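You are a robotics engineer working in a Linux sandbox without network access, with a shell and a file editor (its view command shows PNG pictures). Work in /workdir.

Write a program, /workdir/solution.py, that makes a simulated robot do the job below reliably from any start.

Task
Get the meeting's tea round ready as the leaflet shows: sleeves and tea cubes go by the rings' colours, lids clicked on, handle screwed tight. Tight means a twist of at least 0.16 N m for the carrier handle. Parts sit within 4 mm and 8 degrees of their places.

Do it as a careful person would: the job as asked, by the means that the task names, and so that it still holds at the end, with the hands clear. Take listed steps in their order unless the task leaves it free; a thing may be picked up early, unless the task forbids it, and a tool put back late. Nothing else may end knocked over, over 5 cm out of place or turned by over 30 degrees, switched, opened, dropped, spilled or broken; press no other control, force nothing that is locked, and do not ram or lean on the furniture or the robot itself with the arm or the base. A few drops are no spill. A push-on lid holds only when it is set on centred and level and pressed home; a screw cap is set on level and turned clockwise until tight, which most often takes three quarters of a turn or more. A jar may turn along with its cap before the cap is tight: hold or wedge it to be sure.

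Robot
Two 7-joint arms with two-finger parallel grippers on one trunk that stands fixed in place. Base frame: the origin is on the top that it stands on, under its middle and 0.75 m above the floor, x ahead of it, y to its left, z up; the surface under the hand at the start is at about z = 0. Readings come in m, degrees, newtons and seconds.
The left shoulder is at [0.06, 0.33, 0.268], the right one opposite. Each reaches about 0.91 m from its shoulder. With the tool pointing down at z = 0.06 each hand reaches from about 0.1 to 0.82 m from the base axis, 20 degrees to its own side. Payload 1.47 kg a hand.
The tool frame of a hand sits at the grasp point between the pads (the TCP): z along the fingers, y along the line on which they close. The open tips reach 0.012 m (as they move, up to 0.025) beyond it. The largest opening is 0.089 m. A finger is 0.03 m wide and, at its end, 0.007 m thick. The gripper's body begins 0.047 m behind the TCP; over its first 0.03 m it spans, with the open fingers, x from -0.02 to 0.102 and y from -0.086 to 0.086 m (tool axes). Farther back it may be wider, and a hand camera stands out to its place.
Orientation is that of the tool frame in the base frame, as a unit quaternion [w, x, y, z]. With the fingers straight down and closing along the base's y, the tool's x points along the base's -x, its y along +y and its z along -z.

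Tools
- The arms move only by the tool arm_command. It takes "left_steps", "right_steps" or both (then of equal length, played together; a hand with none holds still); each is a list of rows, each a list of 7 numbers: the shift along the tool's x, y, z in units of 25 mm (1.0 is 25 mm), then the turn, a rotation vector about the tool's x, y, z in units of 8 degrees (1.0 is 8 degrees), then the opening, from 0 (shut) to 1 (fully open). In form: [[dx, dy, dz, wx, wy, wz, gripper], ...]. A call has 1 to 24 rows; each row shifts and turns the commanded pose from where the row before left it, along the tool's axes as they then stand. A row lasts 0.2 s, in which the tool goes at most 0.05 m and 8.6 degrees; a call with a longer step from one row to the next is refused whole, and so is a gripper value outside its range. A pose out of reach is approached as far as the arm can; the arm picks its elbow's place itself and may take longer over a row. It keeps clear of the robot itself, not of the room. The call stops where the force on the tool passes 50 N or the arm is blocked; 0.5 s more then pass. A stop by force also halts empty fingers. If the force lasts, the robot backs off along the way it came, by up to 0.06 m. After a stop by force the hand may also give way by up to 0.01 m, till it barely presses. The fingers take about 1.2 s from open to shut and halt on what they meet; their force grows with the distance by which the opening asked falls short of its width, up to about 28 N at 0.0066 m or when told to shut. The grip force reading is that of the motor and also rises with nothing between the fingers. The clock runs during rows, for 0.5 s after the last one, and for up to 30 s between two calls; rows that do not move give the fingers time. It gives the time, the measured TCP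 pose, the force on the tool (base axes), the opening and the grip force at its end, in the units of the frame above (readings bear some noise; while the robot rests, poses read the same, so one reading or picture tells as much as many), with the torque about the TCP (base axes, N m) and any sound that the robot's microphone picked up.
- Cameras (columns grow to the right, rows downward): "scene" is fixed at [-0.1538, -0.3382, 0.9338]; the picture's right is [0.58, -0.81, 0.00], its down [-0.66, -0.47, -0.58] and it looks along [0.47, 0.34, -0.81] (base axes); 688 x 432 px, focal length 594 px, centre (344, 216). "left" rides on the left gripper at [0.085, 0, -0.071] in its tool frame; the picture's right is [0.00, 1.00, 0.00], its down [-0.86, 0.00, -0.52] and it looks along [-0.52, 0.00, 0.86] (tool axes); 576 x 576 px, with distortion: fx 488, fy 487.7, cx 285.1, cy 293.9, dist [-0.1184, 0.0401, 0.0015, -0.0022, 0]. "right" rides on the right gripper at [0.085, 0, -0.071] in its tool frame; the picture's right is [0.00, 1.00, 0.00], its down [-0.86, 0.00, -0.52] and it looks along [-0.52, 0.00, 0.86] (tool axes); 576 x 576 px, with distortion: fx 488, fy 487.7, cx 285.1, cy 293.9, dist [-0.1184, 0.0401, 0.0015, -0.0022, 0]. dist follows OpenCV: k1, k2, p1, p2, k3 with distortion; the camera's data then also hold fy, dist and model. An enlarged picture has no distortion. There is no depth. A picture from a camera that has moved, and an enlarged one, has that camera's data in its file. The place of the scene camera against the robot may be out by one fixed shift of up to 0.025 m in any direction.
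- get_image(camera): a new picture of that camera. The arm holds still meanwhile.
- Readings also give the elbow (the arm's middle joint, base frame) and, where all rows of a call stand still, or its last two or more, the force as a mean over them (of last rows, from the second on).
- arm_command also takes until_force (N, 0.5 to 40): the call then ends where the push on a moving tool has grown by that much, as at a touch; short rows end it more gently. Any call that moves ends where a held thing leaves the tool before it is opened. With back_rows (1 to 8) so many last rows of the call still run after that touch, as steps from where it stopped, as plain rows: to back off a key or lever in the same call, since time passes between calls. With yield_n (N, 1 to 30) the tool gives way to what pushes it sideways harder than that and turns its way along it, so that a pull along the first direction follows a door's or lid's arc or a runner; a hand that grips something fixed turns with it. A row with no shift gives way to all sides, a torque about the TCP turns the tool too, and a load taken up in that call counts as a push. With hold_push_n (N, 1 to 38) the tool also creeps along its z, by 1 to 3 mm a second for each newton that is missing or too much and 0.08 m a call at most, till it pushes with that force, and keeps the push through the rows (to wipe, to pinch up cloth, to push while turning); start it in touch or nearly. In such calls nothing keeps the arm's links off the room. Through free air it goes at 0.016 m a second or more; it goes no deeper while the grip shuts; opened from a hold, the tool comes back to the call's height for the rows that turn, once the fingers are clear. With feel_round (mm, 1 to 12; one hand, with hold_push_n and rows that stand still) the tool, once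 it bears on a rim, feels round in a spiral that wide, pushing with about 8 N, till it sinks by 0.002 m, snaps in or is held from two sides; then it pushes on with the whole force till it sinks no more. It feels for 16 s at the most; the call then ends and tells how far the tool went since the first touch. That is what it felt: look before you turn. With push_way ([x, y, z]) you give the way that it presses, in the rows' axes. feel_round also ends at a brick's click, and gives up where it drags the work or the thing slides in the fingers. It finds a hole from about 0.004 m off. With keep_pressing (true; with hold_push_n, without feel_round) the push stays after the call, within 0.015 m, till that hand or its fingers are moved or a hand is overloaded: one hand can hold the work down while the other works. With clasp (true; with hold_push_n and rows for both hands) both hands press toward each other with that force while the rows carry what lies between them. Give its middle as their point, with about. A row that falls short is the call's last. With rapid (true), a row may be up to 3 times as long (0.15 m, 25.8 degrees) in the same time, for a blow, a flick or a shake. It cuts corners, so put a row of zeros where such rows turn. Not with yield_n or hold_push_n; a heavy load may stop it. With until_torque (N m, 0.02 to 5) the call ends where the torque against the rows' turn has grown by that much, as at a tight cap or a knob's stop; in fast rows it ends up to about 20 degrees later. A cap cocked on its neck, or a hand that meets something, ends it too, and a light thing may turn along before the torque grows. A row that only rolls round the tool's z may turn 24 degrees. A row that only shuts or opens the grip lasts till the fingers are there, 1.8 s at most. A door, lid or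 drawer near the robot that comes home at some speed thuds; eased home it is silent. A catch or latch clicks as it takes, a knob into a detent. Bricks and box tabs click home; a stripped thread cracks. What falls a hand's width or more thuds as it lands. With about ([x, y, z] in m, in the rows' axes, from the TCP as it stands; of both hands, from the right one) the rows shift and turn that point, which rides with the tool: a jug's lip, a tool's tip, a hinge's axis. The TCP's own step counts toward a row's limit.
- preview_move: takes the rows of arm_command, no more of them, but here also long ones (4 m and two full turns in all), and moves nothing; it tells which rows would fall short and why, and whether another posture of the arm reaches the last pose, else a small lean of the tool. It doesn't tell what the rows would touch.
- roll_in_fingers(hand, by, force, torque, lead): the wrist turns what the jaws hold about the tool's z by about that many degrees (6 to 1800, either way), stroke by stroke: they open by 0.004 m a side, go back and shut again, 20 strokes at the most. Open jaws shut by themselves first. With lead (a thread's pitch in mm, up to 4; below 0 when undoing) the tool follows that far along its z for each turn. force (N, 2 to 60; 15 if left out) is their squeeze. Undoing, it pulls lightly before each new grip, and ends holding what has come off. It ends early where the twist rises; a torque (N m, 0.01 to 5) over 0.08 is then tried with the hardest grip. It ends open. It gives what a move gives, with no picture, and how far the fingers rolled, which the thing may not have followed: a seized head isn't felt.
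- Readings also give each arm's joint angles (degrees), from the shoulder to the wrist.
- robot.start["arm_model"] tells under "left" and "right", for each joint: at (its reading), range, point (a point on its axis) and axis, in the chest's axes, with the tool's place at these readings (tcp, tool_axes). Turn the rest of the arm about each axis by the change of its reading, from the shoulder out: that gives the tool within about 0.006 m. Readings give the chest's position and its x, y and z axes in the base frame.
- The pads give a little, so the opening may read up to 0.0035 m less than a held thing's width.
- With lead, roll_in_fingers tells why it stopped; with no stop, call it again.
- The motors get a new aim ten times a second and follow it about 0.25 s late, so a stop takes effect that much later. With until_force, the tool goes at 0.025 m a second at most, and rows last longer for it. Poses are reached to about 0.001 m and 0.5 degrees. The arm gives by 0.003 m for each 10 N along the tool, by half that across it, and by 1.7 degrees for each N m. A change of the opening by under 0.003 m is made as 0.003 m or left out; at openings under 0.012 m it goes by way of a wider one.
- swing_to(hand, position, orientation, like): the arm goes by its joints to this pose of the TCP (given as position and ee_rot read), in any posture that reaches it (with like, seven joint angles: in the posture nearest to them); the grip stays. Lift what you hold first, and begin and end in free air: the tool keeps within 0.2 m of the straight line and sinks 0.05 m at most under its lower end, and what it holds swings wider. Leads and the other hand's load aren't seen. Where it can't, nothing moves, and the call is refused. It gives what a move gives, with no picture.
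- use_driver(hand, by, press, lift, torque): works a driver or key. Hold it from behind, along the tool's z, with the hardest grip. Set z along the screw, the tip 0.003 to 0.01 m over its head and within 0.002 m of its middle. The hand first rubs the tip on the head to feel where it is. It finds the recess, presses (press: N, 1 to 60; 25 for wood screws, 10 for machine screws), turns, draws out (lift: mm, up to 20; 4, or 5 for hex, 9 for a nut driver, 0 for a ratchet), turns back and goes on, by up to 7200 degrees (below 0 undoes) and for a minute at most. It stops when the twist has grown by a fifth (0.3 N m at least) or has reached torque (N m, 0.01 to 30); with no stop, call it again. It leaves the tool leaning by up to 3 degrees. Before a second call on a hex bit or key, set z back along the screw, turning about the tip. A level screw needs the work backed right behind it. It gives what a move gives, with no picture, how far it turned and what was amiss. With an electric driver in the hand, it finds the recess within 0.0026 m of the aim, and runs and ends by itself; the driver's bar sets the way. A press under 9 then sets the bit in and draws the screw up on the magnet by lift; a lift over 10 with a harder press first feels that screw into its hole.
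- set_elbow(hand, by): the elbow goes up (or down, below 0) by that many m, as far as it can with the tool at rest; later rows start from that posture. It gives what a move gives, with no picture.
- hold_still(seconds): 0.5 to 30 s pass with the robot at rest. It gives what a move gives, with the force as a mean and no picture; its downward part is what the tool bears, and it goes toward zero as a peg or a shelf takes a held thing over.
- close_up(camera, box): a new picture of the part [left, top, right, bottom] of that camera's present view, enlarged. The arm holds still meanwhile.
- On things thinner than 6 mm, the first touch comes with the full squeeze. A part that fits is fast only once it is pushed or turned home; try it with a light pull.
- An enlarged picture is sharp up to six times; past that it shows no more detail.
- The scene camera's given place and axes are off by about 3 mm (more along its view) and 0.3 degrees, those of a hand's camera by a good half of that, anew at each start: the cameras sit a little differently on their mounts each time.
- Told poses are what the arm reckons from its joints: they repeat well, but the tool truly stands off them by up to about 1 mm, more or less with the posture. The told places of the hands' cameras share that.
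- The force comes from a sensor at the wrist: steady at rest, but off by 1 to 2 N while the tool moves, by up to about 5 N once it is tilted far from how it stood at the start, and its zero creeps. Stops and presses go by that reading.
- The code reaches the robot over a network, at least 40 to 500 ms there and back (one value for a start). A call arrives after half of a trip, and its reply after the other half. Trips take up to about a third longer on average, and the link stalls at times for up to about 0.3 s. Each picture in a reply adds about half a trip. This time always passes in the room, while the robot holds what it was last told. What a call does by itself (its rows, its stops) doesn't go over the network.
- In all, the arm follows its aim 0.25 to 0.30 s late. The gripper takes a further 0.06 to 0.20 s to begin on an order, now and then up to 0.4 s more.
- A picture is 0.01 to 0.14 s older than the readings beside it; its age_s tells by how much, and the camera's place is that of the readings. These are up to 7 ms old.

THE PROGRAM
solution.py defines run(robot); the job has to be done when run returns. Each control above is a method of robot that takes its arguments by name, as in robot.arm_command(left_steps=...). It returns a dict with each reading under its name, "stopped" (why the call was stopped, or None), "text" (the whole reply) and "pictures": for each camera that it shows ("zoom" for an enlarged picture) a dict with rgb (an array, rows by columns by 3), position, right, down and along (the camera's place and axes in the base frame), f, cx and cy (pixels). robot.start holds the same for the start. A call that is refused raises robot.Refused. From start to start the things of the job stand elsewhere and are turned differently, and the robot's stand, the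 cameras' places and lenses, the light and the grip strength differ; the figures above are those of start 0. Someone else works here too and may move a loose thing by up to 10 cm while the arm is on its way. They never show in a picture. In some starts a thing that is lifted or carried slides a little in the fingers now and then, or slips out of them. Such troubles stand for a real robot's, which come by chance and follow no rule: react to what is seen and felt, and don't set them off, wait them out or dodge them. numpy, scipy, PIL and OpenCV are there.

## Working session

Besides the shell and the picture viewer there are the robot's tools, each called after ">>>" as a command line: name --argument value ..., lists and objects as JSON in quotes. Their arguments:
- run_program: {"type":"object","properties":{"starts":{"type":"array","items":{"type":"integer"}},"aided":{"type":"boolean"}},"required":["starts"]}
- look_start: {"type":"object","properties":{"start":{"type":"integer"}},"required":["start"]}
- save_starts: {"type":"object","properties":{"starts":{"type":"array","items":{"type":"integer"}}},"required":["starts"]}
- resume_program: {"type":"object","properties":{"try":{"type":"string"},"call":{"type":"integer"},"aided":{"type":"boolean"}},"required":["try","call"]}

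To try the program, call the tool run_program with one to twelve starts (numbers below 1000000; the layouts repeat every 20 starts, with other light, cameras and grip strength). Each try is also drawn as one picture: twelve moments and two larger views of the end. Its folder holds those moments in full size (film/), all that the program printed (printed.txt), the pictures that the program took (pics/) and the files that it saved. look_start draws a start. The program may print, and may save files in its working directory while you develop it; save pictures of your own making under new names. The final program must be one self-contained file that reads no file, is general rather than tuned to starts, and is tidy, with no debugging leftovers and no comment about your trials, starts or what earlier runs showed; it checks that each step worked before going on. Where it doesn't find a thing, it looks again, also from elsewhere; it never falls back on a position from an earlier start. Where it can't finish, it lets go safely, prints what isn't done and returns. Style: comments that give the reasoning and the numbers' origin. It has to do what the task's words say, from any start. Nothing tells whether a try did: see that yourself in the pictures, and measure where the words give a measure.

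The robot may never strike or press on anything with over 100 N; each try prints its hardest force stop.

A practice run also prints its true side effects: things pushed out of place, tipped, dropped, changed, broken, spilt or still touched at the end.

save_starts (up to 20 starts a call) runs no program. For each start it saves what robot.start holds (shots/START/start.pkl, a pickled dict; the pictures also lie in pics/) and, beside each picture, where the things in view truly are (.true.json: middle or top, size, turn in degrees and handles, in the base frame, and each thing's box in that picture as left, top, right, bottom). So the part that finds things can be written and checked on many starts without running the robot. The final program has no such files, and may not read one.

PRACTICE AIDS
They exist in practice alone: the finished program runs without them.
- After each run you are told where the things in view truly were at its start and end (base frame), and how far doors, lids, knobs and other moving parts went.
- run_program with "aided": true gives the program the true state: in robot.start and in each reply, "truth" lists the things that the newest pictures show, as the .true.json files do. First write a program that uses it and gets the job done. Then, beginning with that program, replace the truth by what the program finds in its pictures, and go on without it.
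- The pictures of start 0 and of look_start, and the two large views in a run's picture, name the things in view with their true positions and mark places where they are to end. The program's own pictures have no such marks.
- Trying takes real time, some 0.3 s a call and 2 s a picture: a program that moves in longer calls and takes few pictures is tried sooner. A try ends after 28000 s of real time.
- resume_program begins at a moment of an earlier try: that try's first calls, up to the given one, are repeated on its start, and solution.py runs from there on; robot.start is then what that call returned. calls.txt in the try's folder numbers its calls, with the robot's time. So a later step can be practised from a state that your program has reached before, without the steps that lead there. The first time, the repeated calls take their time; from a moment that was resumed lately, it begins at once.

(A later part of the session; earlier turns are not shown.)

```bash
cd /workdir && cut -c1-210 runs/015_start7/trace.txt
```

```text
  27 calib left [0.4, -1.1, -0.0] [382.4, 50.2, 36.0]
  74 calib right [0.1, 1.6, -1.0] [381.6, 49.6, 36.0]
  96 search#55 cpu19 found 18 missing []
  96 bring yellow sleeve call 55
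  96 plan yellow sleeve right lean7/7 roll21/24 open20 goal[333, 97] cpu2.0 
 122   inspect#59 yellow sleeve 0.99 @[362,-165,21] t0 err[-0.2,-0.2,-0.5] tt0 
 128   inspect#62 yellow sleeve 0.99 @[362,-165,22] t0 err[0.1,-0.0,-0.2] tt0 
 138   load#68 yellow sleeve 0.98 @[333,96,60] t1 err[0.3,0.3,-0.0] tt1 w 6.0 moved [-0.7, -0.5, 0.3]
 138   aim [333.8, 98.0] carrier [381.9, 50.2] 0.2 0.98
 148   touch -1.4 at [333.9, 97.9] F [0.3, 0.6, 0.3] stop
 153   inspect#77 yellow sleeve 0.97 @[334,98,44] t0 err[-0.3,-0.3,-0.2] tt0 
 153   => yellow sleeve OK 0.10
 153 bring red sleeve call 77
 153 plan red sleeve right lean7/7 roll10/-2 open20 goal[430, 2] cpu2.2 
 160   inspect#81 red sleeve 1.00 @[452,-110,21] t0 err[-0.2,-0.0,-0.6] tt0 
 166   inspect#84 red sleeve 0.98 @[452,-110,21] t0 err[-0.2,0.0,-0.6] tt0 
 175   load#90 red sleeve 1.0 @[431,3,60] t0 err[-0.4,-0.4,-0.6] tt0 w 6.4 moved [0.1, -0.4, -0.2]
 175   aim [430.0, 2.1] carrier [381.8, 49.8] 0.3 0.99
 185   touch -1.5 at [430.9, 2.0] F [0.3, 0.4, 0.7] 
 190   inspect#99 red sleeve 0.99 @[431,2,44] t0 err[-0.3,0.3,-0.0] tt0 
 190   => red sleeve OK 0.20
 190 bring green sleeve call 99
 198 plan green sleeve left lean7/7 roll1/29 open20 goal[430, 98] cpu2.8 
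 203   inspect#105 green sleeve 1.00 @[361,237,22] t0 err[0.1,0.3,-0.3] tt0 
 209   inspect#108 green sleeve 1.00 @[361,237,22] t0 err[0.4,0.1,-0.4] tt0 
 218   load#114 green sleeve 1.0 @[429,97,60] t1 err[0.2,0.3,-0.2] tt1 w 5.6 moved [-0.3, 0.7, 0.1]
 218   aim [430.4, 98.3] carrier [382.5, 50.2] 0.1 0.99
 224   touch -1.6 at [430.4, 98.0] F [0.4, 0.4, 1.1] stop
 228   inspect#120 green sleeve 0.97 @[430,98,44] t0 err[0.4,-0.2,-0.5] tt0 
 228   => green sleeve OK 0.17
 228 bring blue sleeve call 120
 228 plan blue sleeve left lean7/7 roll14/17 open20 goal[335, 2] cpu2.3 
 235   inspect#124 blue sleeve 1.00 @[452,210,21] t0 err[0.2,0.2,-0.6] tt0 
 242   inspect#127 blue sleeve 1.00 @[452,210,22] t0 err[0.3,0.3,-0.4] tt0 
 251   load#133 blue sleeve 1.0 @[334,2,60] t0 err[0.3,0.5,-0.7] tt1 w 6.0 moved [0.4, 0.2, 0.2]
 251   aim [334.5, 2.1] carrier [382.5, 50.1] 0.0 1.0
 261   touch -1.4 at [334.3, 1.8] F [0.4, 0.4, 0.9] stop
 266   inspect#142 blue sleeve 0.99 @[334,2,44] t0 err[0.3,-0.1,-0.2] tt0 
 266   => blue sleeve OK 0.10
 266 bring cup call 142
 266 plan cup left lean15/31 roll-33/-12 open21 goal[334, 98] cpu0.8 
 274   inspect#146 cup 0.76 @[178,365,35] t17 err[-0.2,-0.1,0.1] tt17 
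 274 plan cup left lean14/31 roll-32/-18 open21 goal[334, 98] cpu0.7 
 282   inspect#151 cup 0.86 @[178,365,35] t17 err[-0.1,-0.1,-0.4] tt17 
 293   load#157 cup 0.91 @[334,99,99] t2 err[0.1,-0.0,-0.1] tt2 w 8.0 moved [-0.7, 0.6, -0.8]
 293   aim [334.8, 97.8] carrier [382.8, 49.8] 0.0 1.0
 301   touch -1.4 at [335.2, 97.8] F [0.5, 0.9, 0.0] 
 306   inspect#164 cup 0.72 @[335,98,44] t0 err[0.5,0.2,-0.0] tt0 
 306   => cup OK 0.20
 306 bring cup call 164
 306 plan cup left lean7/7 roll-15/-16 open21 goal[431, 98] cpu0.3 
 312   inspect#168 cup 0.82 @[453,305,39] t0 err[0.6,0.1,1.4] tt0 
 319   inspect#171 cup 0.75 @[452,305,38] t0 err[0.4,0.3,-0.2] tt0 
 328   load#177 cup 0.82 @[433,100,99] t3 err[0.2,0.7,-0.4] tt3 w 6.4 moved [1.7, -4.8, -1.1]
 328   aim [430.5, 98.3] carrier [382.6, 50.3] 0.1 0.96
 341   touch -1.0 at [430.4, 98.5] F [0.1, 0.4, 0.7] stop
 346   inspect#187 cup 0.84 @[430,99,44] t0 err[0.5,-0.1,0.4] tt0 
 346   => cup OK 0.18
 346 bring cup call 187
 346 plan cup left lean11/7 roll-17/-14 open21 goal[335, 2] cpu0.4 
 353   inspect#192 cup 0.80 @[180,-120,35] t19 err[0.3,0.1,-0.6] tt19 
 360   inspect#195 cup 0.75 @[180,-120,35] t19 err[0.5,0.0,-0.8] tt19 
 369   load#201 cup 0.76 @[336,3,98] t3 err[1.2,0.0,0.2] tt3 w 6.0 moved [0.8, -4.7, -1.4]
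 369   aim [334.7, 2.3] carrier [382.7, 50.3] 0.0 0.99
 379   touch -0.1 at [335.3, 2.8] F [0.4, 0.0, 0.6] stop
 384   inspect#209 cup 0.88 @[335,3,44] t0 err[0.9,0.1,0.4] tt0 
 384   => cup OK 0.23
 384 bring cup call 209
 389 plan cup right lean7/7 roll29/-7 open21 goal[431, 2] cpu0.4 
 394   inspect#215 cup 0.82 @[246,-297,38] t0 err[-0.6,0.2,0.1] tt0 
 400   inspect#218 cup 0.80 @[247,-297,38] t0 err[-0.3,0.0,-0.3] tt0 
 410   load#224 cup 0.81 @[431,1,98] t3 err[-0.5,0.0,0.1] tt3 w 6.8 moved [0.3, 3.3, -0.3]
 410   aim [429.4, 2.1] carrier [381.2, 49.8] 0.3 0.99
 422   touch -0.6 at [429.7, 2.0] F [0.2, 0.1, 0.3] stop
 427   inspect#234 cup 0.86 @[430,2,45] t0 err[-0.5,0.7,0.8] tt0 
 427   => cup OK 0.23
 427 bring green cube call 234
 427 plan green cube right lean0/0 roll-9/41 open38 goal[429, 98] cpu0.0 
 432   inspect#238 green cube 1.00 @[231,-200,20] t0 err[-0.2,-0.1,0.2] tt0 yaw1 
 440   inspect#241 green cube 1.00 @[231,-200,20] t0 err[-0.2,-0.1,-0.4] tt0 yaw1 
 450   load#247 green cube 1.0 @[429,98,97] t0 err[-0.5,0.3,0.4] tt0 yaw1 w 24.0 moved [0.0, 0.1, -1.0]
 450   aim [429.7, 98.8] carrier [381.8, 49.6] 0.3 0.9
 466   inspect#257 green cube 1.00 @[429,98,31] t0 err[-0.7,0.0,-0.3] tt0 yaw1 
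 466   => green cube OK 0.10
 466 bring blue cube call 257
 466 plan blue cube right lean0/0 roll33/40 open38 goal[334, 1] cpu0.0 
 471   inspect#261 blue cube 1.00 @[272,-154,20] t0 err[-0.4,-0.3,-0.5] tt0 yaw1 
 478   inspect#264 blue cube 1.00 @[272,-154,20] t0 err[-0.3,0.0,-0.2] tt0 yaw1 
 488   load#270 blue cube 1.0 @[334,1,96] t0 err[-0.5,0.1,0.1] tt0 yaw1 w 24.0 moved [0.5, -0.1, -0.1]
 488   aim [333.8, 3.2] carrier [381.1, 50.3] 0.3 0.98
 504   inspect#280 blue cube 1.00 @[335,2,31] t0 err[-0.4,0.3,0.1] tt0 yaw0 
 504   => blue cube OK 0.31
 504 bring red cube call 280
 510 plan red cube left lean0/0 roll-21/-48 open38 goal[429, 3] cpu0.0 
 515   inspect#286 red cube 1.00 @[286,243,20] t0 err[0.5,0.1,-0.2] tt0 yaw-0 
 522   inspect#289 red cube 1.00 @[286,243,20] t0 err[0.4,0.1,-0.4] tt0 yaw-0 
 532   load#295 red cube 1.0 @[429,4,96] t0 err[-0.1,-0.3,-0.6] tt0 yaw0 w 24.0 moved [-0.3, -0.2, 0.2]
 532   aim [430.1, 1.3] carrier [382.3, 50.0] 0.1 0.99
 545   inspect#303 red cube 1.00 @[435,1,30] t0 err[0.8,0.3,-0.8] tt0 yaw-0 
 560    #310  hold_push_n=3 |  [430.0, 2.5, 67.1] w 0.0 F [0.6, -0.4, 2.5] M -0.01
 565   inspect#314 red cube 1.00 @[430,2,30] t0 err[0.5,0.4,-0.6] tt0 yaw0 
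 565   => red cube OK 0.16
 565 bring yellow cube call 314
 565 plan yellow cube left lean0/0 roll31/40 open38 goal[334, 98] cpu0.0 
 572   inspect#318 yellow cube 1.00 @[262,351,20] t0 err[0.1,-0.0,-0.4] tt0 yaw-0 
 579   inspect#321 yellow cube 1.00 @[262,351,19] t0 err[0.2,-0.1,-0.8] tt0 yaw-0 
 590   load#327 yellow cube 1.0 @[335,99,97] t0 err[0.6,0.1,-0.5] tt0 yaw0 w 24.0 moved [0.3, 0.1, -0.8]
 590   aim [335.1, 98.4] carrier [382.6, 50.4] 0.1 0.99
 606   inspect#337 yellow cube 1.00 @[335,98,31] t0 err[0.7,-0.0,-0.4] tt0 yaw0 
 606   => yellow cube OK 0.14
 606 bring lid call 337
 606 plan lid left lean0/0 roll49/-78 open66 goal[335, 98] cpu0.1 
 613   inspect#342 lid 0.92 @[357,400,16] t0 err[0.3,0.1,-0.9] tt0 yaw-180 
 613 plan lid left lean0/0 roll-22/33 open66 goal[335, 98] cpu0.0 
 622   inspect#347 lid 0.99 @[357,400,16] t0 err[0.4,-0.0,-0.8] tt0 yaw-1 
 632   load#353 lid 0.97 @[335,99,93] t0 err[0.1,0.2,0.0] tt0 yaw-2 w 51.6 moved [-0.1, 0.0, -0.3]
 632   aim [335.0, 98.5] carrier [382.5, 50.4] 0.1 0.96
 642   touch 0.8 at [335.2, 98.7] F [-0.1, -0.2, 1.1] stop
 644    #359  hold_push_n=12 |  heard=snap [336.0, 97.7, 98.9] w 51.6 F [-3.6, 1.0, 11.2] M -0.04
 650   inspect#363 lid 0.92 @[335,98,77] t0 err[0.2,-0.2,-0.9] tt0 yaw-2 
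 650   => lid OK 0.32
 650 bring lid call 363
 650 plan lid left lean11/0 roll63/-74 open66 goal[430, 98] cpu0.1 
 658   inspect#368 lid 0.96 @[513,419,14] t10 err[0.1,0.0,-1.0] tt11 yaw-148 
 658 plan lid left lean10/0 roll-25/50 open66 goal[430, 98] cpu0.0 
 669   inspect#373 lid 0.97 @[514,419,14] t11 err[0.5,0.2,-0.8] tt11 yaw0 
 680   load#379 lid 0.97 @[431,99,93] t1 err[0.9,-0.1,-0.5] tt1 yaw1 w 52.4 moved [0.1, 0.4, 0.2]
 680   aim [430.6, 98.9] carrier [382.6, 50.1] 0.1 0.94
 690   touch 0.3 at [430.5, 98.3] F [0.6, 0.3, 1.0] stop
 692    #385  hold_push_n=12 |  heard=snap [432.4, 98.0, 98.3] w 52.4 F [-2.3, 1.0, 12.9] M -0.01
 698   inspect#389 lid 0.90 @[431,98,77] t0 err[-0.0,0.1,-1.0] tt0 yaw1 
 698   => lid OK 0.28
 698 bring lid call 389
 704 plan lid right lean0/0 roll-62/69 open66 goal[335, 2] cpu0.1 
 710   inspect#395 lid 0.97 @[348,-328,16] t0 
 710 plan lid right lean0/0 roll-48/45 open66 goal[335, 2] cpu0.1 
 718   inspect#400 lid 0.95 @[348,-329,16] t0 
 731   load#406 lid 0.97 @[335,1,93] t0 w 52.0 moved [-0.3, 0.0, -0.4]
 731   aim [334.3, 2.3] carrier [381.5, 50.1] 0.3 0.98
 740   touch 0.7 at [334.7, 2.8] F [0.5, 0.0, 0.5] stop
 743    #412  hold_push_n=12 |  heard=snap [334.6, 3.0, 98.8] w 52.0 F [-1.9, -2.7, 12.0] M 0.02
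 749   inspect#416 lid 0.93 @[334,3,77] t0 
 749   => lid OK 0.31
 749 bring lid call 416
 749 plan lid right lean8/0 roll-53/82 open66 goal[430, 2] cpu0.1 
 759   inspect#421 lid 0.97 @[509,-358,12] t8 err[-0.7,0.4,-1.1] tt8 yaw-109 
 759 plan lid right lean8/0 roll-28/-4 open66 goal[430, 2] cpu0.0 
 768   inspect#426 lid 0.95 @[510,-358,12] t8 err[-0.4,0.1,-0.5] tt8 yaw0 
 778   load#432 lid 0.84 @[430,3,90] t7 err[1.5,1.3,-0.1] tt1 yaw8 w 51.2 moved [0.9, 0.1, 2.3]
 778   aim [429.9, 1.2] carrier [381.9, 49.7] 0.3 0.99
 788   touch 3.4 at [429.9, 0.4] F [0.6, 0.1, 0.4] stop
 806    #438  hold_push_n=8 feel_round=3 |  the right tool went since the first touch=[0.0006, 0.0023, -0.0026] [426.8, 0.3, 101.6] w 51.6 F [1.3, -1.4, 7.1] M 0.0
 808    #439  hold_push_n=12 |  [427.2, 1.4, 101.5] w 51.6 F [0.7, -1.2, 12.0] M 0.01
 810    #440  hold_push_n=18 |  heard=snap [428.3, 1.6, 100.4] w 51.6 F [-0.5, -3.2, 16.7] M 0.02
 816   inspect#444 lid 0.95 @[430,3,77] t0 err[-0.0,0.1,-1.0] tt0 yaw8 
 816   => lid OK 0.40
 816 bring card call 444
 816 plan card right lean0/0 roll21/31 open18 goal[282, 49] cpu0.0 
 821   inspect#448 card 1.00 @[222,99,29] t0 err[-0.1,-1.4,-2.5] tt0 yaw0 
 827   inspect#451 card 0.91 @[222,99,30] t0 err[0.2,-1.5,-1.1] tt0 yaw0 
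 835   load#457 card 1.0 @[283,51,81] t1 err[-0.0,-0.5,-0.9] tt0 yaw0 w 4.0 moved [0.7, 0.1, -0.0]
 835   aim [282.0, 50.0] carrier [382.0, 50.5] 0.3 0.98
 846   touch -0.9 at [281.9, 49.7] F [0.6, 0.0, 0.1] stop
 851   inspect#466 card 1.00 @[282,50,59] t0 err[-0.4,0.4,0.1] tt0 yaw0 
 851   => card OK 0.16
 851 bring handle call 466
 851 plan handle right lean0/0 roll10/9 open46 goal[382, 50] cpu0.0 
 857   inspect#471 handle 0.88 @[224,-6,70] t0 
 863   inspect#474 handle 0.92 @[224,-5,71] t0 
 873   load#480 handle 0.93 @[381,51,126] t0 w 31.6 moved [0.2, -0.1, -0.1]
 873   aim [381.9, 49.8] carrier [381.9, 49.8] 0.3 0.9
 880   touch 3.7 at [382.8, 50.1] F [0.5, 0.1, 0.1] stop
 948    #484 roll_in_fingers by=1440 force=25 torque=0.24 lead=1.25 |  fingers rolled=1060.0 strokes=7 [381.7, 49.2, 163.0] w 47.6 F [0.5, 0.5, -0.9] M 0.0
 972    #485 roll_in_fingers by=1440 force=25 torque=0.24 lead=1.25 | the twist at the wrist rose to the torque asked for fingers rolled=9.0 strokes=2 [381.2, 48.8, 162.7] w 47.6 F [0.7, 0.2, -0.9] M 0.0
 976   inspect#489 handle 0.84 @[382,50,102] t0 
 976   => handle OK 0.57
 981 END real1603 cpu46 mem238
```

```bash
cd /workdir && for s in 0 1 4; do echo "=== $s"; grep -v -E "sleeve|aim" runs/015_start$s/trace.txt | grep -v -E "^ *[0-9]+ +(bring|touch -)" | cut -c1-170 | awk '/cube/ && /inspect/ && / 1.00 / {next} {print}' | head -130 | tail -n +3; done | cut -c1-150 | grep -v -E "inspect#[0-9]+ cup 0.[789]|plan cup|=> cup OK|plan .* cube" | head -230
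```

```text
=== 0
  80 search#56 cpu15 found 17 missing ['handle']
 237   load#155 cup 0.82 @[337,101,99] t5 err[-0.1,0.5,-0.8] tt5 w 6.4 moved [1.5, -4.9, -2.4]
 266   load#176 cup 0.87 @[428,98,98] t3 err[-0.6,-0.2,-0.0] tt3 w 6.4 moved [-0.9, 3.1, -0.3]
 302   load#201 cup 0.81 @[429,4,98] t3 err[-0.2,0.7,-0.2] tt3 w 6.8 moved [1.3, -3.8, 0.0]
 332   load#221 cup 0.82 @[332,3,98] t4 err[-0.0,0.2,0.6] tt4 w 6.8 moved [0.0, -3.8, -0.3]
 363   load#244 blue cube 1.0 @[333,3,97] t0 err[0.0,0.6,-0.4] tt0 yaw-0 w 24.0 moved [0.8, -0.3, -0.3]
 377   => blue cube OK 0.18
 395   load#267 green cube 1.0 @[429,99,96] t0 err[0.4,0.9,0.2] tt0 yaw-0 w 24.0 moved [0.2, -0.1, -0.5]
 421    #284  hold_push_n=3 |  [429.6, 98.4, 67.0] w 0.0 F [0.5, 0.0, 3.2] M 0.0
 425   => green cube OK 0.25
 436   inspect#295 red cube 0.99 @[210,183,20] t0 err[0.1,0.1,-0.5] tt0 yaw-0 
 444   load#301 red cube 1.0 @[430,2,96] t0 err[0.2,-0.0,0.3] tt0 yaw0 w 24.0 moved [0.2, -0.1, -0.6]
 454   => red cube OK 0.10
 479   load#323 yellow cube 1.0 @[334,99,97] t0 err[-0.0,-0.0,-0.4] tt0 yaw0 w 24.0 moved [0.5, -0.3, -0.9]
 505    #340  hold_push_n=3 |  [334.6, 98.1, 67.0] w 0.0 F [0.2, 0.9, 3.5] M 0.0
 508   => yellow cube OK 0.41
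 508 plan lid left lean0/0 roll60/-68 open66 goal[334, 98] cpu0.1 
 514   inspect#349 lid 0.99 @[345,388,16] t0 err[-0.1,0.2,-1.0] tt0 yaw-91 
 514 plan lid left lean0/0 roll-66/78 open66 goal[334, 98] cpu0.1 
 523   inspect#354 lid 0.95 @[345,388,16] t0 err[-0.1,0.2,-0.8] tt0 yaw-2 
 534   load#360 lid 0.98 @[334,99,93] t0 err[-0.3,0.9,-0.9] tt0 yaw-2 w 52.4 moved [0.6, -0.5, -0.1]
 544    #366  hold_push_n=12 |  [335.1, 96.7, 99.7] w 52.4 F [-1.8, 2.4, 12.1] M 0.01
 546    #367  hold_push_n=18 |  [335.3, 96.2, 99.5] w 52.4 F [-4.1, 4.5, 18.1] M 0.03
 548    #368  hold_push_n=25 |  heard=snap [335.3, 96.5, 98.1] w 52.4 F [-5.7, 5.6, 24.8] M 0.01
 553   inspect#372 lid 0.93 @[335,97,77] t0 err[-0.2,0.4,-1.1] tt0 yaw-2 
 553   => lid OK 0.47
 553 plan lid left lean0/0 roll76/-61 open66 goal[430, 98] cpu0.1 
 558   inspect#377 lid 0.95 @[452,400,16] t0 err[-0.1,0.1,-0.9] tt0 yaw-180 
 558 plan lid left lean0/0 roll-12/29 open66 goal[430, 98] cpu0.0 
 566   inspect#382 lid 0.98 @[452,400,16] t0 err[-0.1,-0.2,-0.7] tt0 yaw2 
 574   load#388 lid 0.97 @[430,100,93] t0 err[0.3,0.7,0.0] tt0 yaw2 w 52.4 moved [0.1, -0.7, -0.2]
 580   touch 0.6 at [429.9, 97.3] F [0.6, 0.8, 2.0] stop
 582    #392  hold_push_n=12 |  [430.9, 96.4, 99.3] w 52.4 F [-1.6, 3.2, 12.5] M 0.0
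 584    #393  hold_push_n=18 |  [431.4, 96.3, 99.1] w 52.4 F [-3.8, 4.7, 17.8] M -0.01
 586    #394  hold_push_n=25 |  heard=snap [431.7, 96.8, 98.2] w 52.4 F [-6.2, 5.6, 24.4] M 0.02
 591   inspect#398 lid 0.95 @[430,97,77] t0 err[-0.6,0.4,-0.9] tt0 yaw2 
 591   => lid OK 0.36
 596 plan lid right lean0/0 roll-61/84 open66 goal[334, 2] cpu0.1 
 601   inspect#404 lid 0.96 @[352,-251,16] t0 
 601 plan lid right lean0/0 roll56/-71 open66 goal[334, 2] cpu0.1 
 610   inspect#409 lid 0.92 @[352,-251,16] t0 
 619   load#415 lid 0.98 @[333,2,93] t0 w 52.4 moved [-0.6, -0.1, -0.2]
 627   touch 0.7 at [334.8, 2.1] F [0.0, -0.1, 1.6] stop
 629    #421  hold_push_n=12 |  heard=snap [335.7, 2.2, 99.4] w 52.4 F [-2.0, -2.1, 11.2] M -0.03
 634   inspect#425 lid 0.91 @[335,2,77] t0 
 634   => lid OK 0.27
 634 plan lid right lean0/0 roll-73/69 open66 goal[430, 2] cpu0.1 
 639   inspect#430 lid 0.94 @[482,-305,16] t0 err[-0.2,-0.1,-1.0] tt0 yaw-90 
 639 plan lid right lean0/0 roll-17/-15 open66 goal[430, 2] cpu0.0 
 646   inspect#435 lid 0.97 @[482,-305,16] t0 err[-0.2,-0.1,-0.7] tt0 yaw49 
 655   load#441 lid 0.97 @[430,2,92] t0 err[-0.5,-0.1,-0.8] tt0 yaw50 w 52.0 moved [0.3, -0.4, -0.0]
 660   touch 0.3 at [430.4, 2.9] F [-0.1, 0.2, 1.5] stop
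 662    #445  hold_push_n=12 |  [431.1, 3.6, 99.8] w 52.0 F [-1.9, -2.4, 11.3] M 0.01
 664    #446  hold_push_n=18 |  heard=snap [431.7, 3.4, 98.5] w 52.0 F [-3.9, -5.4, 18.3] M -0.02
 669   inspect#450 lid 0.90 @[431,3,77] t0 err[-0.2,-0.3,-0.8] tt0 yaw50 
 669   => lid OK 0.36
 669 plan card right lean0/0 roll21/30 open18 goal[282, 50] cpu0.0 
 673   inspect#454 card 1.00 @[222,99,29] t0 err[0.1,-0.5,-1.7] tt0 yaw0 
 678   inspect#457 card 0.91 @[222,98,29] t0 err[0.0,-1.9,-2.3] tt0 yaw0 
 686   load#463 card 1.0 @[281,52,82] t0 err[-0.8,-0.2,-1.3] tt0 yaw-0 w 4.0 moved [1.4, -0.4, -1.2]
 694   touch 8.9 at [281.5, 50.2] F [-0.2, -0.4, 1.1] stop
 697    #469  hold_push_n=8 feel_round=3 | it sank and bears again, or is held from two sides the right tool went since the first touch=[-0.0003, -0.0
 701   inspect#473 card 1.00 @[282,50,59] t0 err[-0.1,0.4,-0.1] tt0 yaw0 
 701   => card OK 0.06
 707 search#477 cpu0 found [] missing ['handle']
 715 search#482 cpu0 found [] missing ['handle']
 719 search#486 cpu0 found [] missing ['handle']
 726 search#490 cpu0 found [] missing ['handle']
 730 search#493 cpu1 found ['handle@[240,29,23] t90'] missing []
 730 Traceback (most recent call last):
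  File "solution.py", line 1695, in run
    if 'arm_model' in robot.start and robot.start.get('clock',0)<1: _run(_Robot(robot))
                                                                    ~~~~^^^^^^^^^^^^^^^
  File "solution.py", line 1600, in run
    job.run()
    ~~~~~~~^^
  File "solution.py", line 1325, in run
    self.step([thing for thing in self.bench.things if thing.kind == kind])
    ~~~~~~~~~^^^^^^^^^^^^^^^^^^^^^^^^^^^^^^^^^^^^^^^^^^^^^^^^^^^^^^^^^^^^^^
  File "solution.py", line 1341, in step
    done = self.bring(thing, self.place_for(thing, things))
  File "solution.py", line 1646, in g
    t=_time.process_time(); r=f(*a,**k); _S['cpu']=_time.process_time()-t; after(r,*a,**k); return r
                              ~^^^^^^^^
  File "solution.py", line 1367, in bring
    chosen = self.take(thing, plan)
  File "solution.py", line 1646, in g
    t=_time.process_time(); r=f(*a,**k); _S['cpu']=_time.process_time()-t; after(r,*a,**k); return r
                              ~^^^^^^^^
  File "solution.py", line 1395, in take
    chosen = self.hover(thing, plan)
  File "solution.py", line 1385, in hover
    chosen = plan()
  File "solution.py", line 1365, in plan
    return choose(bench, thing, goals, STEEPEST[thing.kind], receivers) or choose(bench, thing, self.free_spots(thing), 90)
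           ~~~~~~^^^^^^^^^^^^^^^^^^^^^^^^^^^^^^^^^^^^^^^^^^^^^^^^^^^^^^
  File "solution.py", line 1646, in g
    t=_time.process_time(); r=f(*a,**k); _S['cpu']=_time.process_time()-t; after(r,*a,**k); return r
                              ~^^^^^^^^
  File "solution.py", line 1279, in choose
    plans, costs = zip(*((Plan(hand, grip, hold), cost) for grip, hold, cost in holds(thing, steepest) for hand in bench.hands))
    ^^^^^^^^^^^^
ValueError: not enough values to unpack (expected 2, got 0)

=== 1
  82 search#56 cpu19 found 18 missing []
 234   review#147 LOST card @[223,149,30] t0 err[0.7,-0.9,-1.4] tt0 yaw0
 241   inspect#150 cup 0.54 @[356,364,37] t0 err[0.4,-0.2,-0.6] tt0 
 248   load#156 cup 0.78 @[337,149,98] t3 err[0.7,-0.6,-0.7] tt3 w 5.9 moved [1.8, -3.7, -0.9]
 279   load#179 cup 0.81 @[432,149,98] t3 err[1.2,-0.2,-0.3] tt3 w 6.5 moved [0.7, -2.7, -0.1]
 313   load#202 cup 0.78 @[336,53,98] t3 err[0.2,-1.2,-0.4] tt3 w 6.8 moved [-0.1, -3.0, -0.3]
 351   load#227 cup 0.84 @[428,52,98] t4 err[0.3,-0.4,-0.3] tt4 w 6.8 moved [0.1, -3.9, -0.2]
 384   load#250 green cube 1.0 @[430,148,96] t1 err[0.5,-0.2,0.4] tt1 yaw0 w 23.9 moved [0.4, -0.2, -0.0]
 397   => green cube OK 0.27
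 401   inspect#264 blue cube 0.92 @[243,-18,20] t0 err[-0.3,-0.9,-0.2] tt0 yaw1 
 407   inspect#267 blue cube 0.93 @[243,-18,19] t0 err[-0.2,-0.8,-0.6] tt0 yaw1 
 417   load#273 blue cube 1.0 @[336,52,97] t0 err[0.6,0.1,-0.1] tt0 yaw0 w 23.9 moved [0.7, -0.0, -0.5]
 431   => blue cube OK 0.40
 458   load#300 red cube 1.0 @[430,52,97] t0 err[1.0,-0.7,0.1] tt0 yaw0 w 23.9 moved [0.5, -0.2, -0.4]
 472   => red cube OK 0.14
 493   load#324 yellow cube 0.98 @[336,147,97] t0 err[0.9,-0.8,-0.5] tt0 yaw-0 w 23.9 moved [0.7, 0.1, -0.4]
 507   => yellow cube OK 0.26
 507 plan lid left lean0/0 roll48/-68 open66 goal[335, 147] cpu0.1 
 513   inspect#339 lid 0.95 @[317,481,16] t0 err[0.8,-0.4,-1.4] tt0 yaw113 
 513 plan lid left lean0/0 roll6/3 open66 goal[335, 147] cpu0.0 
 520   inspect#344 lid 0.96 @[317,481,16] t0 err[0.7,0.1,-1.2] tt0 yaw0 
 530   load#350 lid 0.98 @[335,145,93] t0 err[0.9,-0.7,-0.0] tt0 yaw-0 w 52.4 moved [0.7, 0.2, -0.4]
 539   touch 0.4 at [336.0, 147.3] F [-0.6, -0.2, 0.4] stop
 541    #356  hold_push_n=12 |  heard=snap [335.9, 146.9, 98.8] w 52.4 F [-4.7, 0.4, 12.0] M -0.01
 545   inspect#360 lid 0.94 @[336,147,77] t0 err[0.6,-1.2,-1.0] tt0 yaw1 
 545   => lid OK 0.35
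 545 plan lid left lean0/0 roll62/-76 open66 goal[431, 147] cpu0.1 
 552   inspect#365 lid 0.92 @[485,454,16] t0 err[0.8,-0.4,-1.3] tt0 yaw111 
 552 plan lid left lean0/0 roll21/-4 open66 goal[431, 147] cpu0.0 
 559   inspect#370 lid 0.95 @[485,454,16] t0 err[0.8,-0.2,-1.0] tt0 yaw-1 
 568   load#376 lid 0.99 @[432,147,93] t0 err[1.0,-0.3,-0.8] tt0 yaw-2 w 52.4 moved [1.6, 0.2, -0.3]
 576   touch 0.2 at [431.1, 147.0] F [-0.2, -0.4, 0.4] stop
 578    #382  hold_push_n=12 |  heard=snap [431.2, 147.4, 98.8] w 52.4 F [-3.3, 0.7, 12.1] M 0.01
 583   inspect#386 lid 0.93 @[431,147,77] t0 err[0.2,-1.0,-1.3] tt0 yaw-1 
 583   => lid OK 0.34
 587 plan lid right lean0/0 roll-57/83 open66 goal[335, 51] cpu0.1 
 592   inspect#392 lid 0.97 @[357,-251,16] t0 
 592 plan lid right lean0/0 roll9/-32 open66 goal[335, 51] cpu0.0 
 600   inspect#397 lid 0.97 @[357,-251,16] t0 
 608   load#403 lid 0.99 @[334,51,93] t0 w 52.0 moved [0.2, 0.5, -0.4]
 617   touch 0.3 at [334.7, 51.0] F [0.2, -0.3, 0.5] stop
 618    #409  hold_push_n=12 |  [335.3, 53.1, 99.4] w 52.0 F [-0.4, -0.4, 9.6] M 0.01
 620    #410  hold_push_n=18 |  [335.4, 53.4, 99.2] w 52.4 F [-2.5, -4.3, 19.4] M 0.01
 622    #411  hold_push_n=25 |  heard=snap [335.5, 53.9, 97.9] w 52.4 F [-3.5, -6.5, 24.4] M 0.02
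 627   inspect#415 lid 0.95 @[335,52,77] t0 
 627   => lid OK 0.40
 627 plan lid right lean7/0 roll-69/76 open66 goal[430, 52] cpu0.1 
 633   inspect#420 lid 0.99 @[508,-255,15] t12 err[0.1,-0.6,-0.3] tt12 yaw-17 
 633 plan lid right lean12/0 roll-71/54 open66 goal[430, 52] cpu0.1 
 639   inspect#425 lid 0.93 @[508,-255,15] t12 err[0.2,-0.7,-0.0] tt12 yaw3 
 650   load#431 lid 0.97 @[430,51,93] t0 err[0.4,-0.6,0.2] tt0 yaw2 w 52.0 moved [-0.2, -0.2, -0.3]
 659   touch 0.2 at [430.1, 51.6] F [0.0, -0.2, 0.3] stop
 661    #437  hold_push_n=12 |  heard=snap [431.2, 54.1, 98.2] w 52.0 F [-1.3, -2.5, 11.7] M 0.01
 665   inspect#441 lid 0.96 @[431,52,77] t0 err[0.6,-0.9,-0.9] tt0 yaw2 
 665   => lid OK 0.26
 671 search#445 cpu0 found [] missing ['card']
 678 search#449 cpu0 found [] missing ['card']
 681 search#452 cpu0 found [] missing ['card']
 688 search#456 cpu0 found [] missing ['card']
 692 search#459 cpu0 found [] missing ['card']
 700 search#464 cpu0 found [] missing ['card']
 704 search#468 cpu0 found [] missing ['card']
 707 search#471 cpu0 found [] missing ['card']
 714 search#476 cpu0 found [] missing ['card']
 721 search#480 cpu0 found [] missing ['card']
 728 search#484 cpu0 found [] missing ['card']
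 736 search#489 cpu0 found [] missing ['card']
 742 search#493 cpu0 found [] missing ['card']
 749 search#497 cpu0 found [] missing ['card']
 756 search#501 cpu0 found [] missing ['card']
 763 search#505 cpu0 found [] missing ['card']
 771 search#509 cpu0 found [] missing ['card']
 774 search#512 cpu0 found [] missing ['card']
 777 END real1140 cpu47 mem237
=== 4
  79 search#57 cpu36 found 18 missing []
 253   load#160 cup 0.81 @[332,47,98] t4 err[-1.2,-0.4,0.1] tt3 w 7.2 moved [0.6, 4.2, -1.4]
 282   load#183 cup 0.77 @[431,49,100] t4 err[-1.0,-0.3,0.5] tt5 w 6.7 moved [0.5, -4.3, -2.0]
 319   load#208 cup 0.85 @[331,-45,97] t3 err[-0.9,0.7,0.1] tt3 w 7.2 moved [0.9, -3.6, 0.1]
 349   load#231 cup 0.79 @[430,-49,97] t3 err[-0.2,1.1,1.0] tt3 w 6.7 moved [0.6, 2.7, 0.1]
 382   load#254 green cube 1.0 @[428,50,97] t1 err[-1.1,1.7,0.6] tt1 yaw0 w 24.1 moved [0.7, -0.2, -0.7]
 395   => green cube OK 0.11
 416   load#278 blue cube 1.0 @[334,-48,95] t0 err[-0.1,0.2,0.4] tt0 yaw0 w 24.1 moved [0.5, 0.1, -0.7]
 428   => blue cube OK 0.28
 450   load#302 red cube 1.0 @[428,-48,96] t1 err[-0.8,0.0,-0.2] tt1 yaw-0 w 24.1 moved [-0.2, -0.5, -0.4]
 463   => red cube OK 0.29
 474   inspect#320 yellow cube 0.99 @[205,212,20] t0 err[-1.3,-0.1,-0.5] tt0 yaw-0 
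 481   load#326 yellow cube 1.0 @[333,48,97] t0 err[-0.4,-0.0,-0.2] tt0 yaw0 w 24.1 moved [0.2, 0.2, -0.5]
 494   => yellow cube OK 0.15
 494 plan lid right lean0/0 roll-65/52 open66 goal[333, -48] cpu0.1 
 500   inspect#341 lid 0.98 @[316,-411,14] t12 
 500 plan lid right lean12/0 roll66/-78 open66 goal[333, -48] cpu0.1 
 509   inspect#346 lid 0.91 @[317,-411,15] t11 
 519   load#352 lid 0.83 @[335,-49,89] t6 w 51.3 moved [0.9, -0.2, 2.9]
 527   touch 2.8 at [333.9, -47.5] F [0.7, -0.1, 1.4] stop
 544    #358  hold_push_n=8 feel_round=3 |  the right tool went since the first touch=[0.0013, -0.0012, -0.0007] [332.5, -45.7, 102.2] w 51.3 F [0.1, 
 546    #359  hold_push_n=12 |  [333.3, -45.2, 101.6] w 51.3 F [-1.7, -0.5, 11.9] M -0.01
 548    #360  hold_push_n=18 |  [333.6, -45.3, 101.3] w 51.3 F [-4.0, -2.9, 17.2] M -0.03
 550    #361  hold_push_n=25 |  heard=snap [333.8, -45.1, 97.9] w 51.6 F [-6.5, -5.6, 25.1] M -0.03
 554   inspect#365 lid 0.89 @[334,-47,77] t0 
 554   => lid OK 0.38
 554 plan lid right lean0/0 roll-70/65 open66 goal[429, -48] cpu0.1 
 560   inspect#370 lid 0.95 @[451,-381,16] t0 err[-0.5,0.1,-0.8] tt0 yaw-61 
 560 plan lid right lean0/0 roll-43/34 open66 goal[429, -48] cpu0.1 
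 566   inspect#375 lid 0.96 @[451,-381,17] t0 err[-0.4,0.2,-0.5] tt0 yaw-2 
 576   load#381 lid 0.94 @[429,-49,93] t1 err[-0.7,0.3,0.0] tt0 yaw-3 w 51.9 moved [-0.2, -0.2, 0.2]
 584   touch 0.0 at [429.9, -46.6] F [0.3, 0.0, 1.1] stop
 586    #387  hold_push_n=12 |  [430.8, -46.3, 99.4] w 51.9 F [-2.6, -1.4, 11.7] M 0.0
 588    #388  hold_push_n=18 |  heard=snap [430.8, -46.0, 98.4] w 51.9 F [-5.2, -3.3, 18.3] M 0.0
 592   inspect#392 lid 0.87 @[430,-47,77] t0 err[-1.1,0.6,-1.0] tt0 yaw-2 
 592   => lid OK 0.30
 597 plan lid left lean0/0 roll54/-68 open66 goal[333, 48] cpu0.1 
 601   inspect#398 lid 0.89 @[347,392,16] t0 err[-0.9,-0.9,-1.5] tt0 yaw133 
 601 plan lid left lean0/0 roll5/14 open66 goal[333, 48] cpu0.0 
 608   inspect#403 lid 0.95 @[348,393,16] t0 err[-0.3,-0.4,-0.9] tt0 yaw2 
 614    #406  | the held thing left the tool heard=thud [336.5, 96.4, 121.8] w 44.7 F [0.0, 0.2, -0.2] M 0.01
 615 plan lid left lean5/0 roll53/-81 open66 goal[429, 49] cpu0.1 
 622   inspect#412 lid 0.94 @[460,393,16] t0 err[-0.5,-0.6,-1.5] tt0 yaw-37 
 622 plan lid left lean0/0 roll82/-89 open66 goal[429, 49] cpu0.1 
 629   inspect#417 lid 0.91 @[460,394,16] t0 err[-0.5,-0.3,-0.7] tt0 yaw0 
 642   load#424 lid 0.93 @[428,48,92] t1 err[-1.5,-0.7,-0.6] tt0 yaw0 w 52.5 moved [0.0, 0.6, 0.1]
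 649   touch 0.3 at [429.4, 46.9] F [-0.2, 0.0, 0.7] stop
 651    #430  hold_push_n=12 |  [431.6, 47.6, 98.8] w 52.5 F [-4.7, 3.4, 12.3] M 0.02
 653    #431  hold_push_n=18 |  heard=snap [431.6, 47.4, 97.7] w 52.5 F [-5.4, 4.6, 16.6] M 0.02
```

```bash
cd /workdir && sed -n '/^ 614/,$p' runs/015_start4/trace.txt | cut -c1-170 | grep -v "missing \['card'\]"; grep -n "card" runs/015_start4/trace.txt | head -5 | cut -c1-170; cat dev/pics.py dev/sheet.py dev/v.py; cat dev/ed.py
```

```text
 614    #406  | the held thing left the tool heard=thud [336.5, 96.4, 121.8] w 44.7 F [0.0, 0.2, -0.2] M 0.01
 615 bring lid call 407
 615 plan lid left lean5/0 roll53/-81 open66 goal[429, 49] cpu0.1 
 622   inspect#412 lid 0.94 @[460,393,16] t0 err[-0.5,-0.6,-1.5] tt0 yaw-37 
 622 plan lid left lean0/0 roll82/-89 open66 goal[429, 49] cpu0.1 
 629   inspect#417 lid 0.91 @[460,394,16] t0 err[-0.5,-0.3,-0.7] tt0 yaw0 
 642   load#424 lid 0.93 @[428,48,92] t1 err[-1.5,-0.7,-0.6] tt0 yaw0 w 52.5 moved [0.0, 0.6, 0.1]
 642   aim [429.1, 47.2] carrier [380.9, -0.2] -0.1 1.0
 649   touch 0.3 at [429.4, 46.9] F [-0.2, 0.0, 0.7] stop
 651    #430  hold_push_n=12 |  [431.6, 47.6, 98.8] w 52.5 F [-4.7, 3.4, 12.3] M 0.02
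 653    #431  hold_push_n=18 |  heard=snap [431.6, 47.4, 97.7] w 52.5 F [-5.4, 4.6, 16.6] M 0.02
 658   inspect#435 lid 0.91 @[430,47,77] t0 err[-1.2,-0.9,-1.0] tt0 yaw-0 
 658   => lid OK 0.35
 663 search#439 cpu0 found ['lid@[337,172,18] t1 err[-1.3,0.5,0.7] tt0 yaw171'] missing []
 663 bring lid call 439
 663 plan lid left lean1/0 roll77/-87 open66 goal[333, 48] cpu0.1 
 669   review#443 LOST card @[222,50,31] t0 err[-0.4,0.1,0.4] tt0 yaw-0
 669   inspect#443 lid 0.91 @[337,171,16] t0 err[-1.1,0.5,-1.1] tt0 yaw171 
 669 plan lid left lean0/0 roll15/20 open66 goal[333, 48] cpu0.0 
 676   inspect#448 lid 0.98 @[338,171,16] t0 err[-0.5,0.1,-0.6] tt0 yaw2 
 684   load#454 lid 0.97 @[334,49,92] t0 err[-0.2,-0.5,0.1] tt0 yaw2 w 51.9 moved [0.3, 0.2, 0.3]
 684   aim [333.6, 47.8] carrier [381.3, -0.1] -0.1 1.0
 692   touch 0.5 at [333.7, 47.7] F [-0.2, -0.1, 0.9] stop
 693    #460  hold_push_n=12 |  [334.0, 47.2, 99.1] w 51.9 F [-3.1, 2.7, 13.0] M 0.0
 695    #461  hold_push_n=18 |  [334.1, 47.0, 98.9] w 51.9 F [-4.8, 4.1, 17.7] M 0.01
 697    #462  hold_push_n=25 |  heard=snap [334.2, 47.0, 97.8] w 52.5 F [-6.0, 6.7, 24.9] M 0.04
 702   inspect#466 lid 0.86 @[334,47,77] t0 err[-1.1,0.3,-1.2] tt0 yaw2 
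 702   => lid OK 0.37
 813 END real1269 cpu65 mem240
155: 669   review#443 LOST card @[222,50,31] t0 err[-0.4,0.1,0.4] tt0 yaw-0
167: 710 search#471 cpu0 found [] missing ['card']
168: 717 search#475 cpu0 found [] missing ['card']
169: 720 search#478 cpu0 found [] missing ['card']
170: 728 search#482 cpu0 found [] missing ['card']
import glob,re,os
def pic_of(run,call):
    """file of the picture that call number `call` took"""
    run=glob.glob(f'/workdir/runs/{run}')[0]
    calls=[int(l.split()[0]) for l in open(run+'/calls.txt') if 'get_image' in l or 'close_up' in l]
    files=sorted((f for f in glob.glob(run+'/pics/*.png') if not os.path.basename(f).startswith('000_')),key=lambda f:int(os.path.basename(f).split('_')[0]))
    assert len(files)==len(calls),(len(files),len(calls))
    return files[calls.index(call)]
if __name__=='__main__':
    import sys
    print(' '.join(pic_of(sys.argv[1],int(c)) for c in sys.argv[2:]))
import sys,glob
from PIL import Image
import numpy as np,cv2,os
# usage: sheet.py cols size gain flip files...
cols,size,gain,flip=int(sys.argv[1]),int(sys.argv[2]),float(sys.argv[3]),int(sys.argv[4])
ims=[]
for f in sys.argv[5:]:
    im=np.array(Image.open(f).convert('RGB'))
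    if flip: im=im[::-1,::-1]
    im=(255*np.clip(im/255.,0,1)**(1/gain)).astype('uint8')
    s=size/max(im.shape[:2]); im=cv2.resize(im,None,fx=s,fy=s,interpolation=cv2.INTER_AREA if s<1 else cv2.INTER_CUBIC)
    cv2.putText(im,os.path.basename(f)[:-4],(3,14),0,0.45,(255,255,0),1)
    ims.append(im)
H=max(i.shape[0] for i in ims)
ims=[np.pad(i,((0,H-i.shape[0]),(0,size-i.shape[1]),(0,0))) for i in ims]
while len(ims)%cols: ims.append(np.zeros_like(ims[0]))
Image.fromarray(np.vstack([np.hstack(ims[i:i+cols]) for i in range(0,len(ims),cols)])).save('/workdir/dev/v.png')
import sys,glob,pickle,json,time
import numpy as np,cv2
from PIL import Image
np.set_printoptions(precision=4,suppress=True,linewidth=170)
exec(''.join(open(f).read() for f in sorted(glob.glob('/workdir/src/[a-z]_*.py'))))
sys.path.insert(0,'/workdir/dev')
from u import load,show,gam
def toolpose(st,h):
    q=st[h+'_ee_rot']; return pose(st[h+'_position'],Rotation.from_quat([*q[1:],q[0]]).as_matrix())
CAMT=pose([0.085,0,-0.071],np.array([[0,1,0],[-0.856,0,-0.517],[-0.517,0,0.856]]).T)
def view_of(path,opening=0.0888,**k):
    p=load(path); T=pose(p['position'],np.array([p['right'],p['down'],p['along']]).T)
    return View(p,T@inverse(CAMT),opening,**k)
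def truth(s): return json.load(open(f'/workdir/shots/{s%20}/pics/000_scene.true.json'))['things']
def true_carrier(s):
    c=[t for t in truth(s) if t['name']=='room card'][0]['centre']; return pose([c[0]+.16,c[1]-.05,.036])
SURV=[7,2,3,4,5,9,10,11,14,15,16,17,19]
def survey(s):
    log=pickle.load(open(glob.glob(f'/workdir/runs/00[78]_start{s}/views.pkl')[0],'rb'))
    V=[View(p,toolpose(st,h),st[h+'_width']) for h,p,st in log]
    return {'left':(V[:4],V[4:8]),'right':(V[8:12],V[12:])}
def draw(view,items,scale=1,g=1.5,others=(),crop=None):
    im=cv2.resize(gam(np.clip(view.raw,0,255),g),None,fx=scale,fy=scale,interpolation=cv2.INTER_CUBIC)
    for it in items:
        shape,T=it[:2]
        P=apply(T,shape.edges(apply(inverse(T),view.eye))[0]); P=P[view.sees(P,others)]
        for u in (view.project(P)+.5)*scale-.5: cv2.circle(im,(int(round(u[0]*16)),int(round(u[1]*16))),14,it[2] if len(it)>2 else (255,0,255),-1,cv2.LINE_AA,4)
    if crop is not None:
        c=view.project(crop[0]); r=crop[1]/view.pixel_size(crop[0])*scale
        im=cv2.getRectSubPix(im,(int(2*r),int(2*r)),tuple(map(float,c*scale)))
    return im
def sub(path, old, new, count=1):
    path='/workdir/'+path
    s=open(path).read()
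    assert old in s, (path, old[:80])
    open(path,'w').write(s.replace(old,new,count))
def between(path, a, b, new):
    """replace from the start of a up to (not including) b"""
    path='/workdir/'+path
    s=open(path).read(); i=s.index(a); j=len(s) if b is None else s.index(b,i+1)
    open(path,'w').write(s[:i]+new+s[j:])
```

```bash
cd /workdir && python3 dev/sheet.py 3 560 1.6 0 $(python3 dev/pics.py 015_start0 430 435 441) $(python3 dev/pics.py 015_start7 432 444) $(python3 dev/pics.py 015_start4 352)
```

```text
(no output)
```

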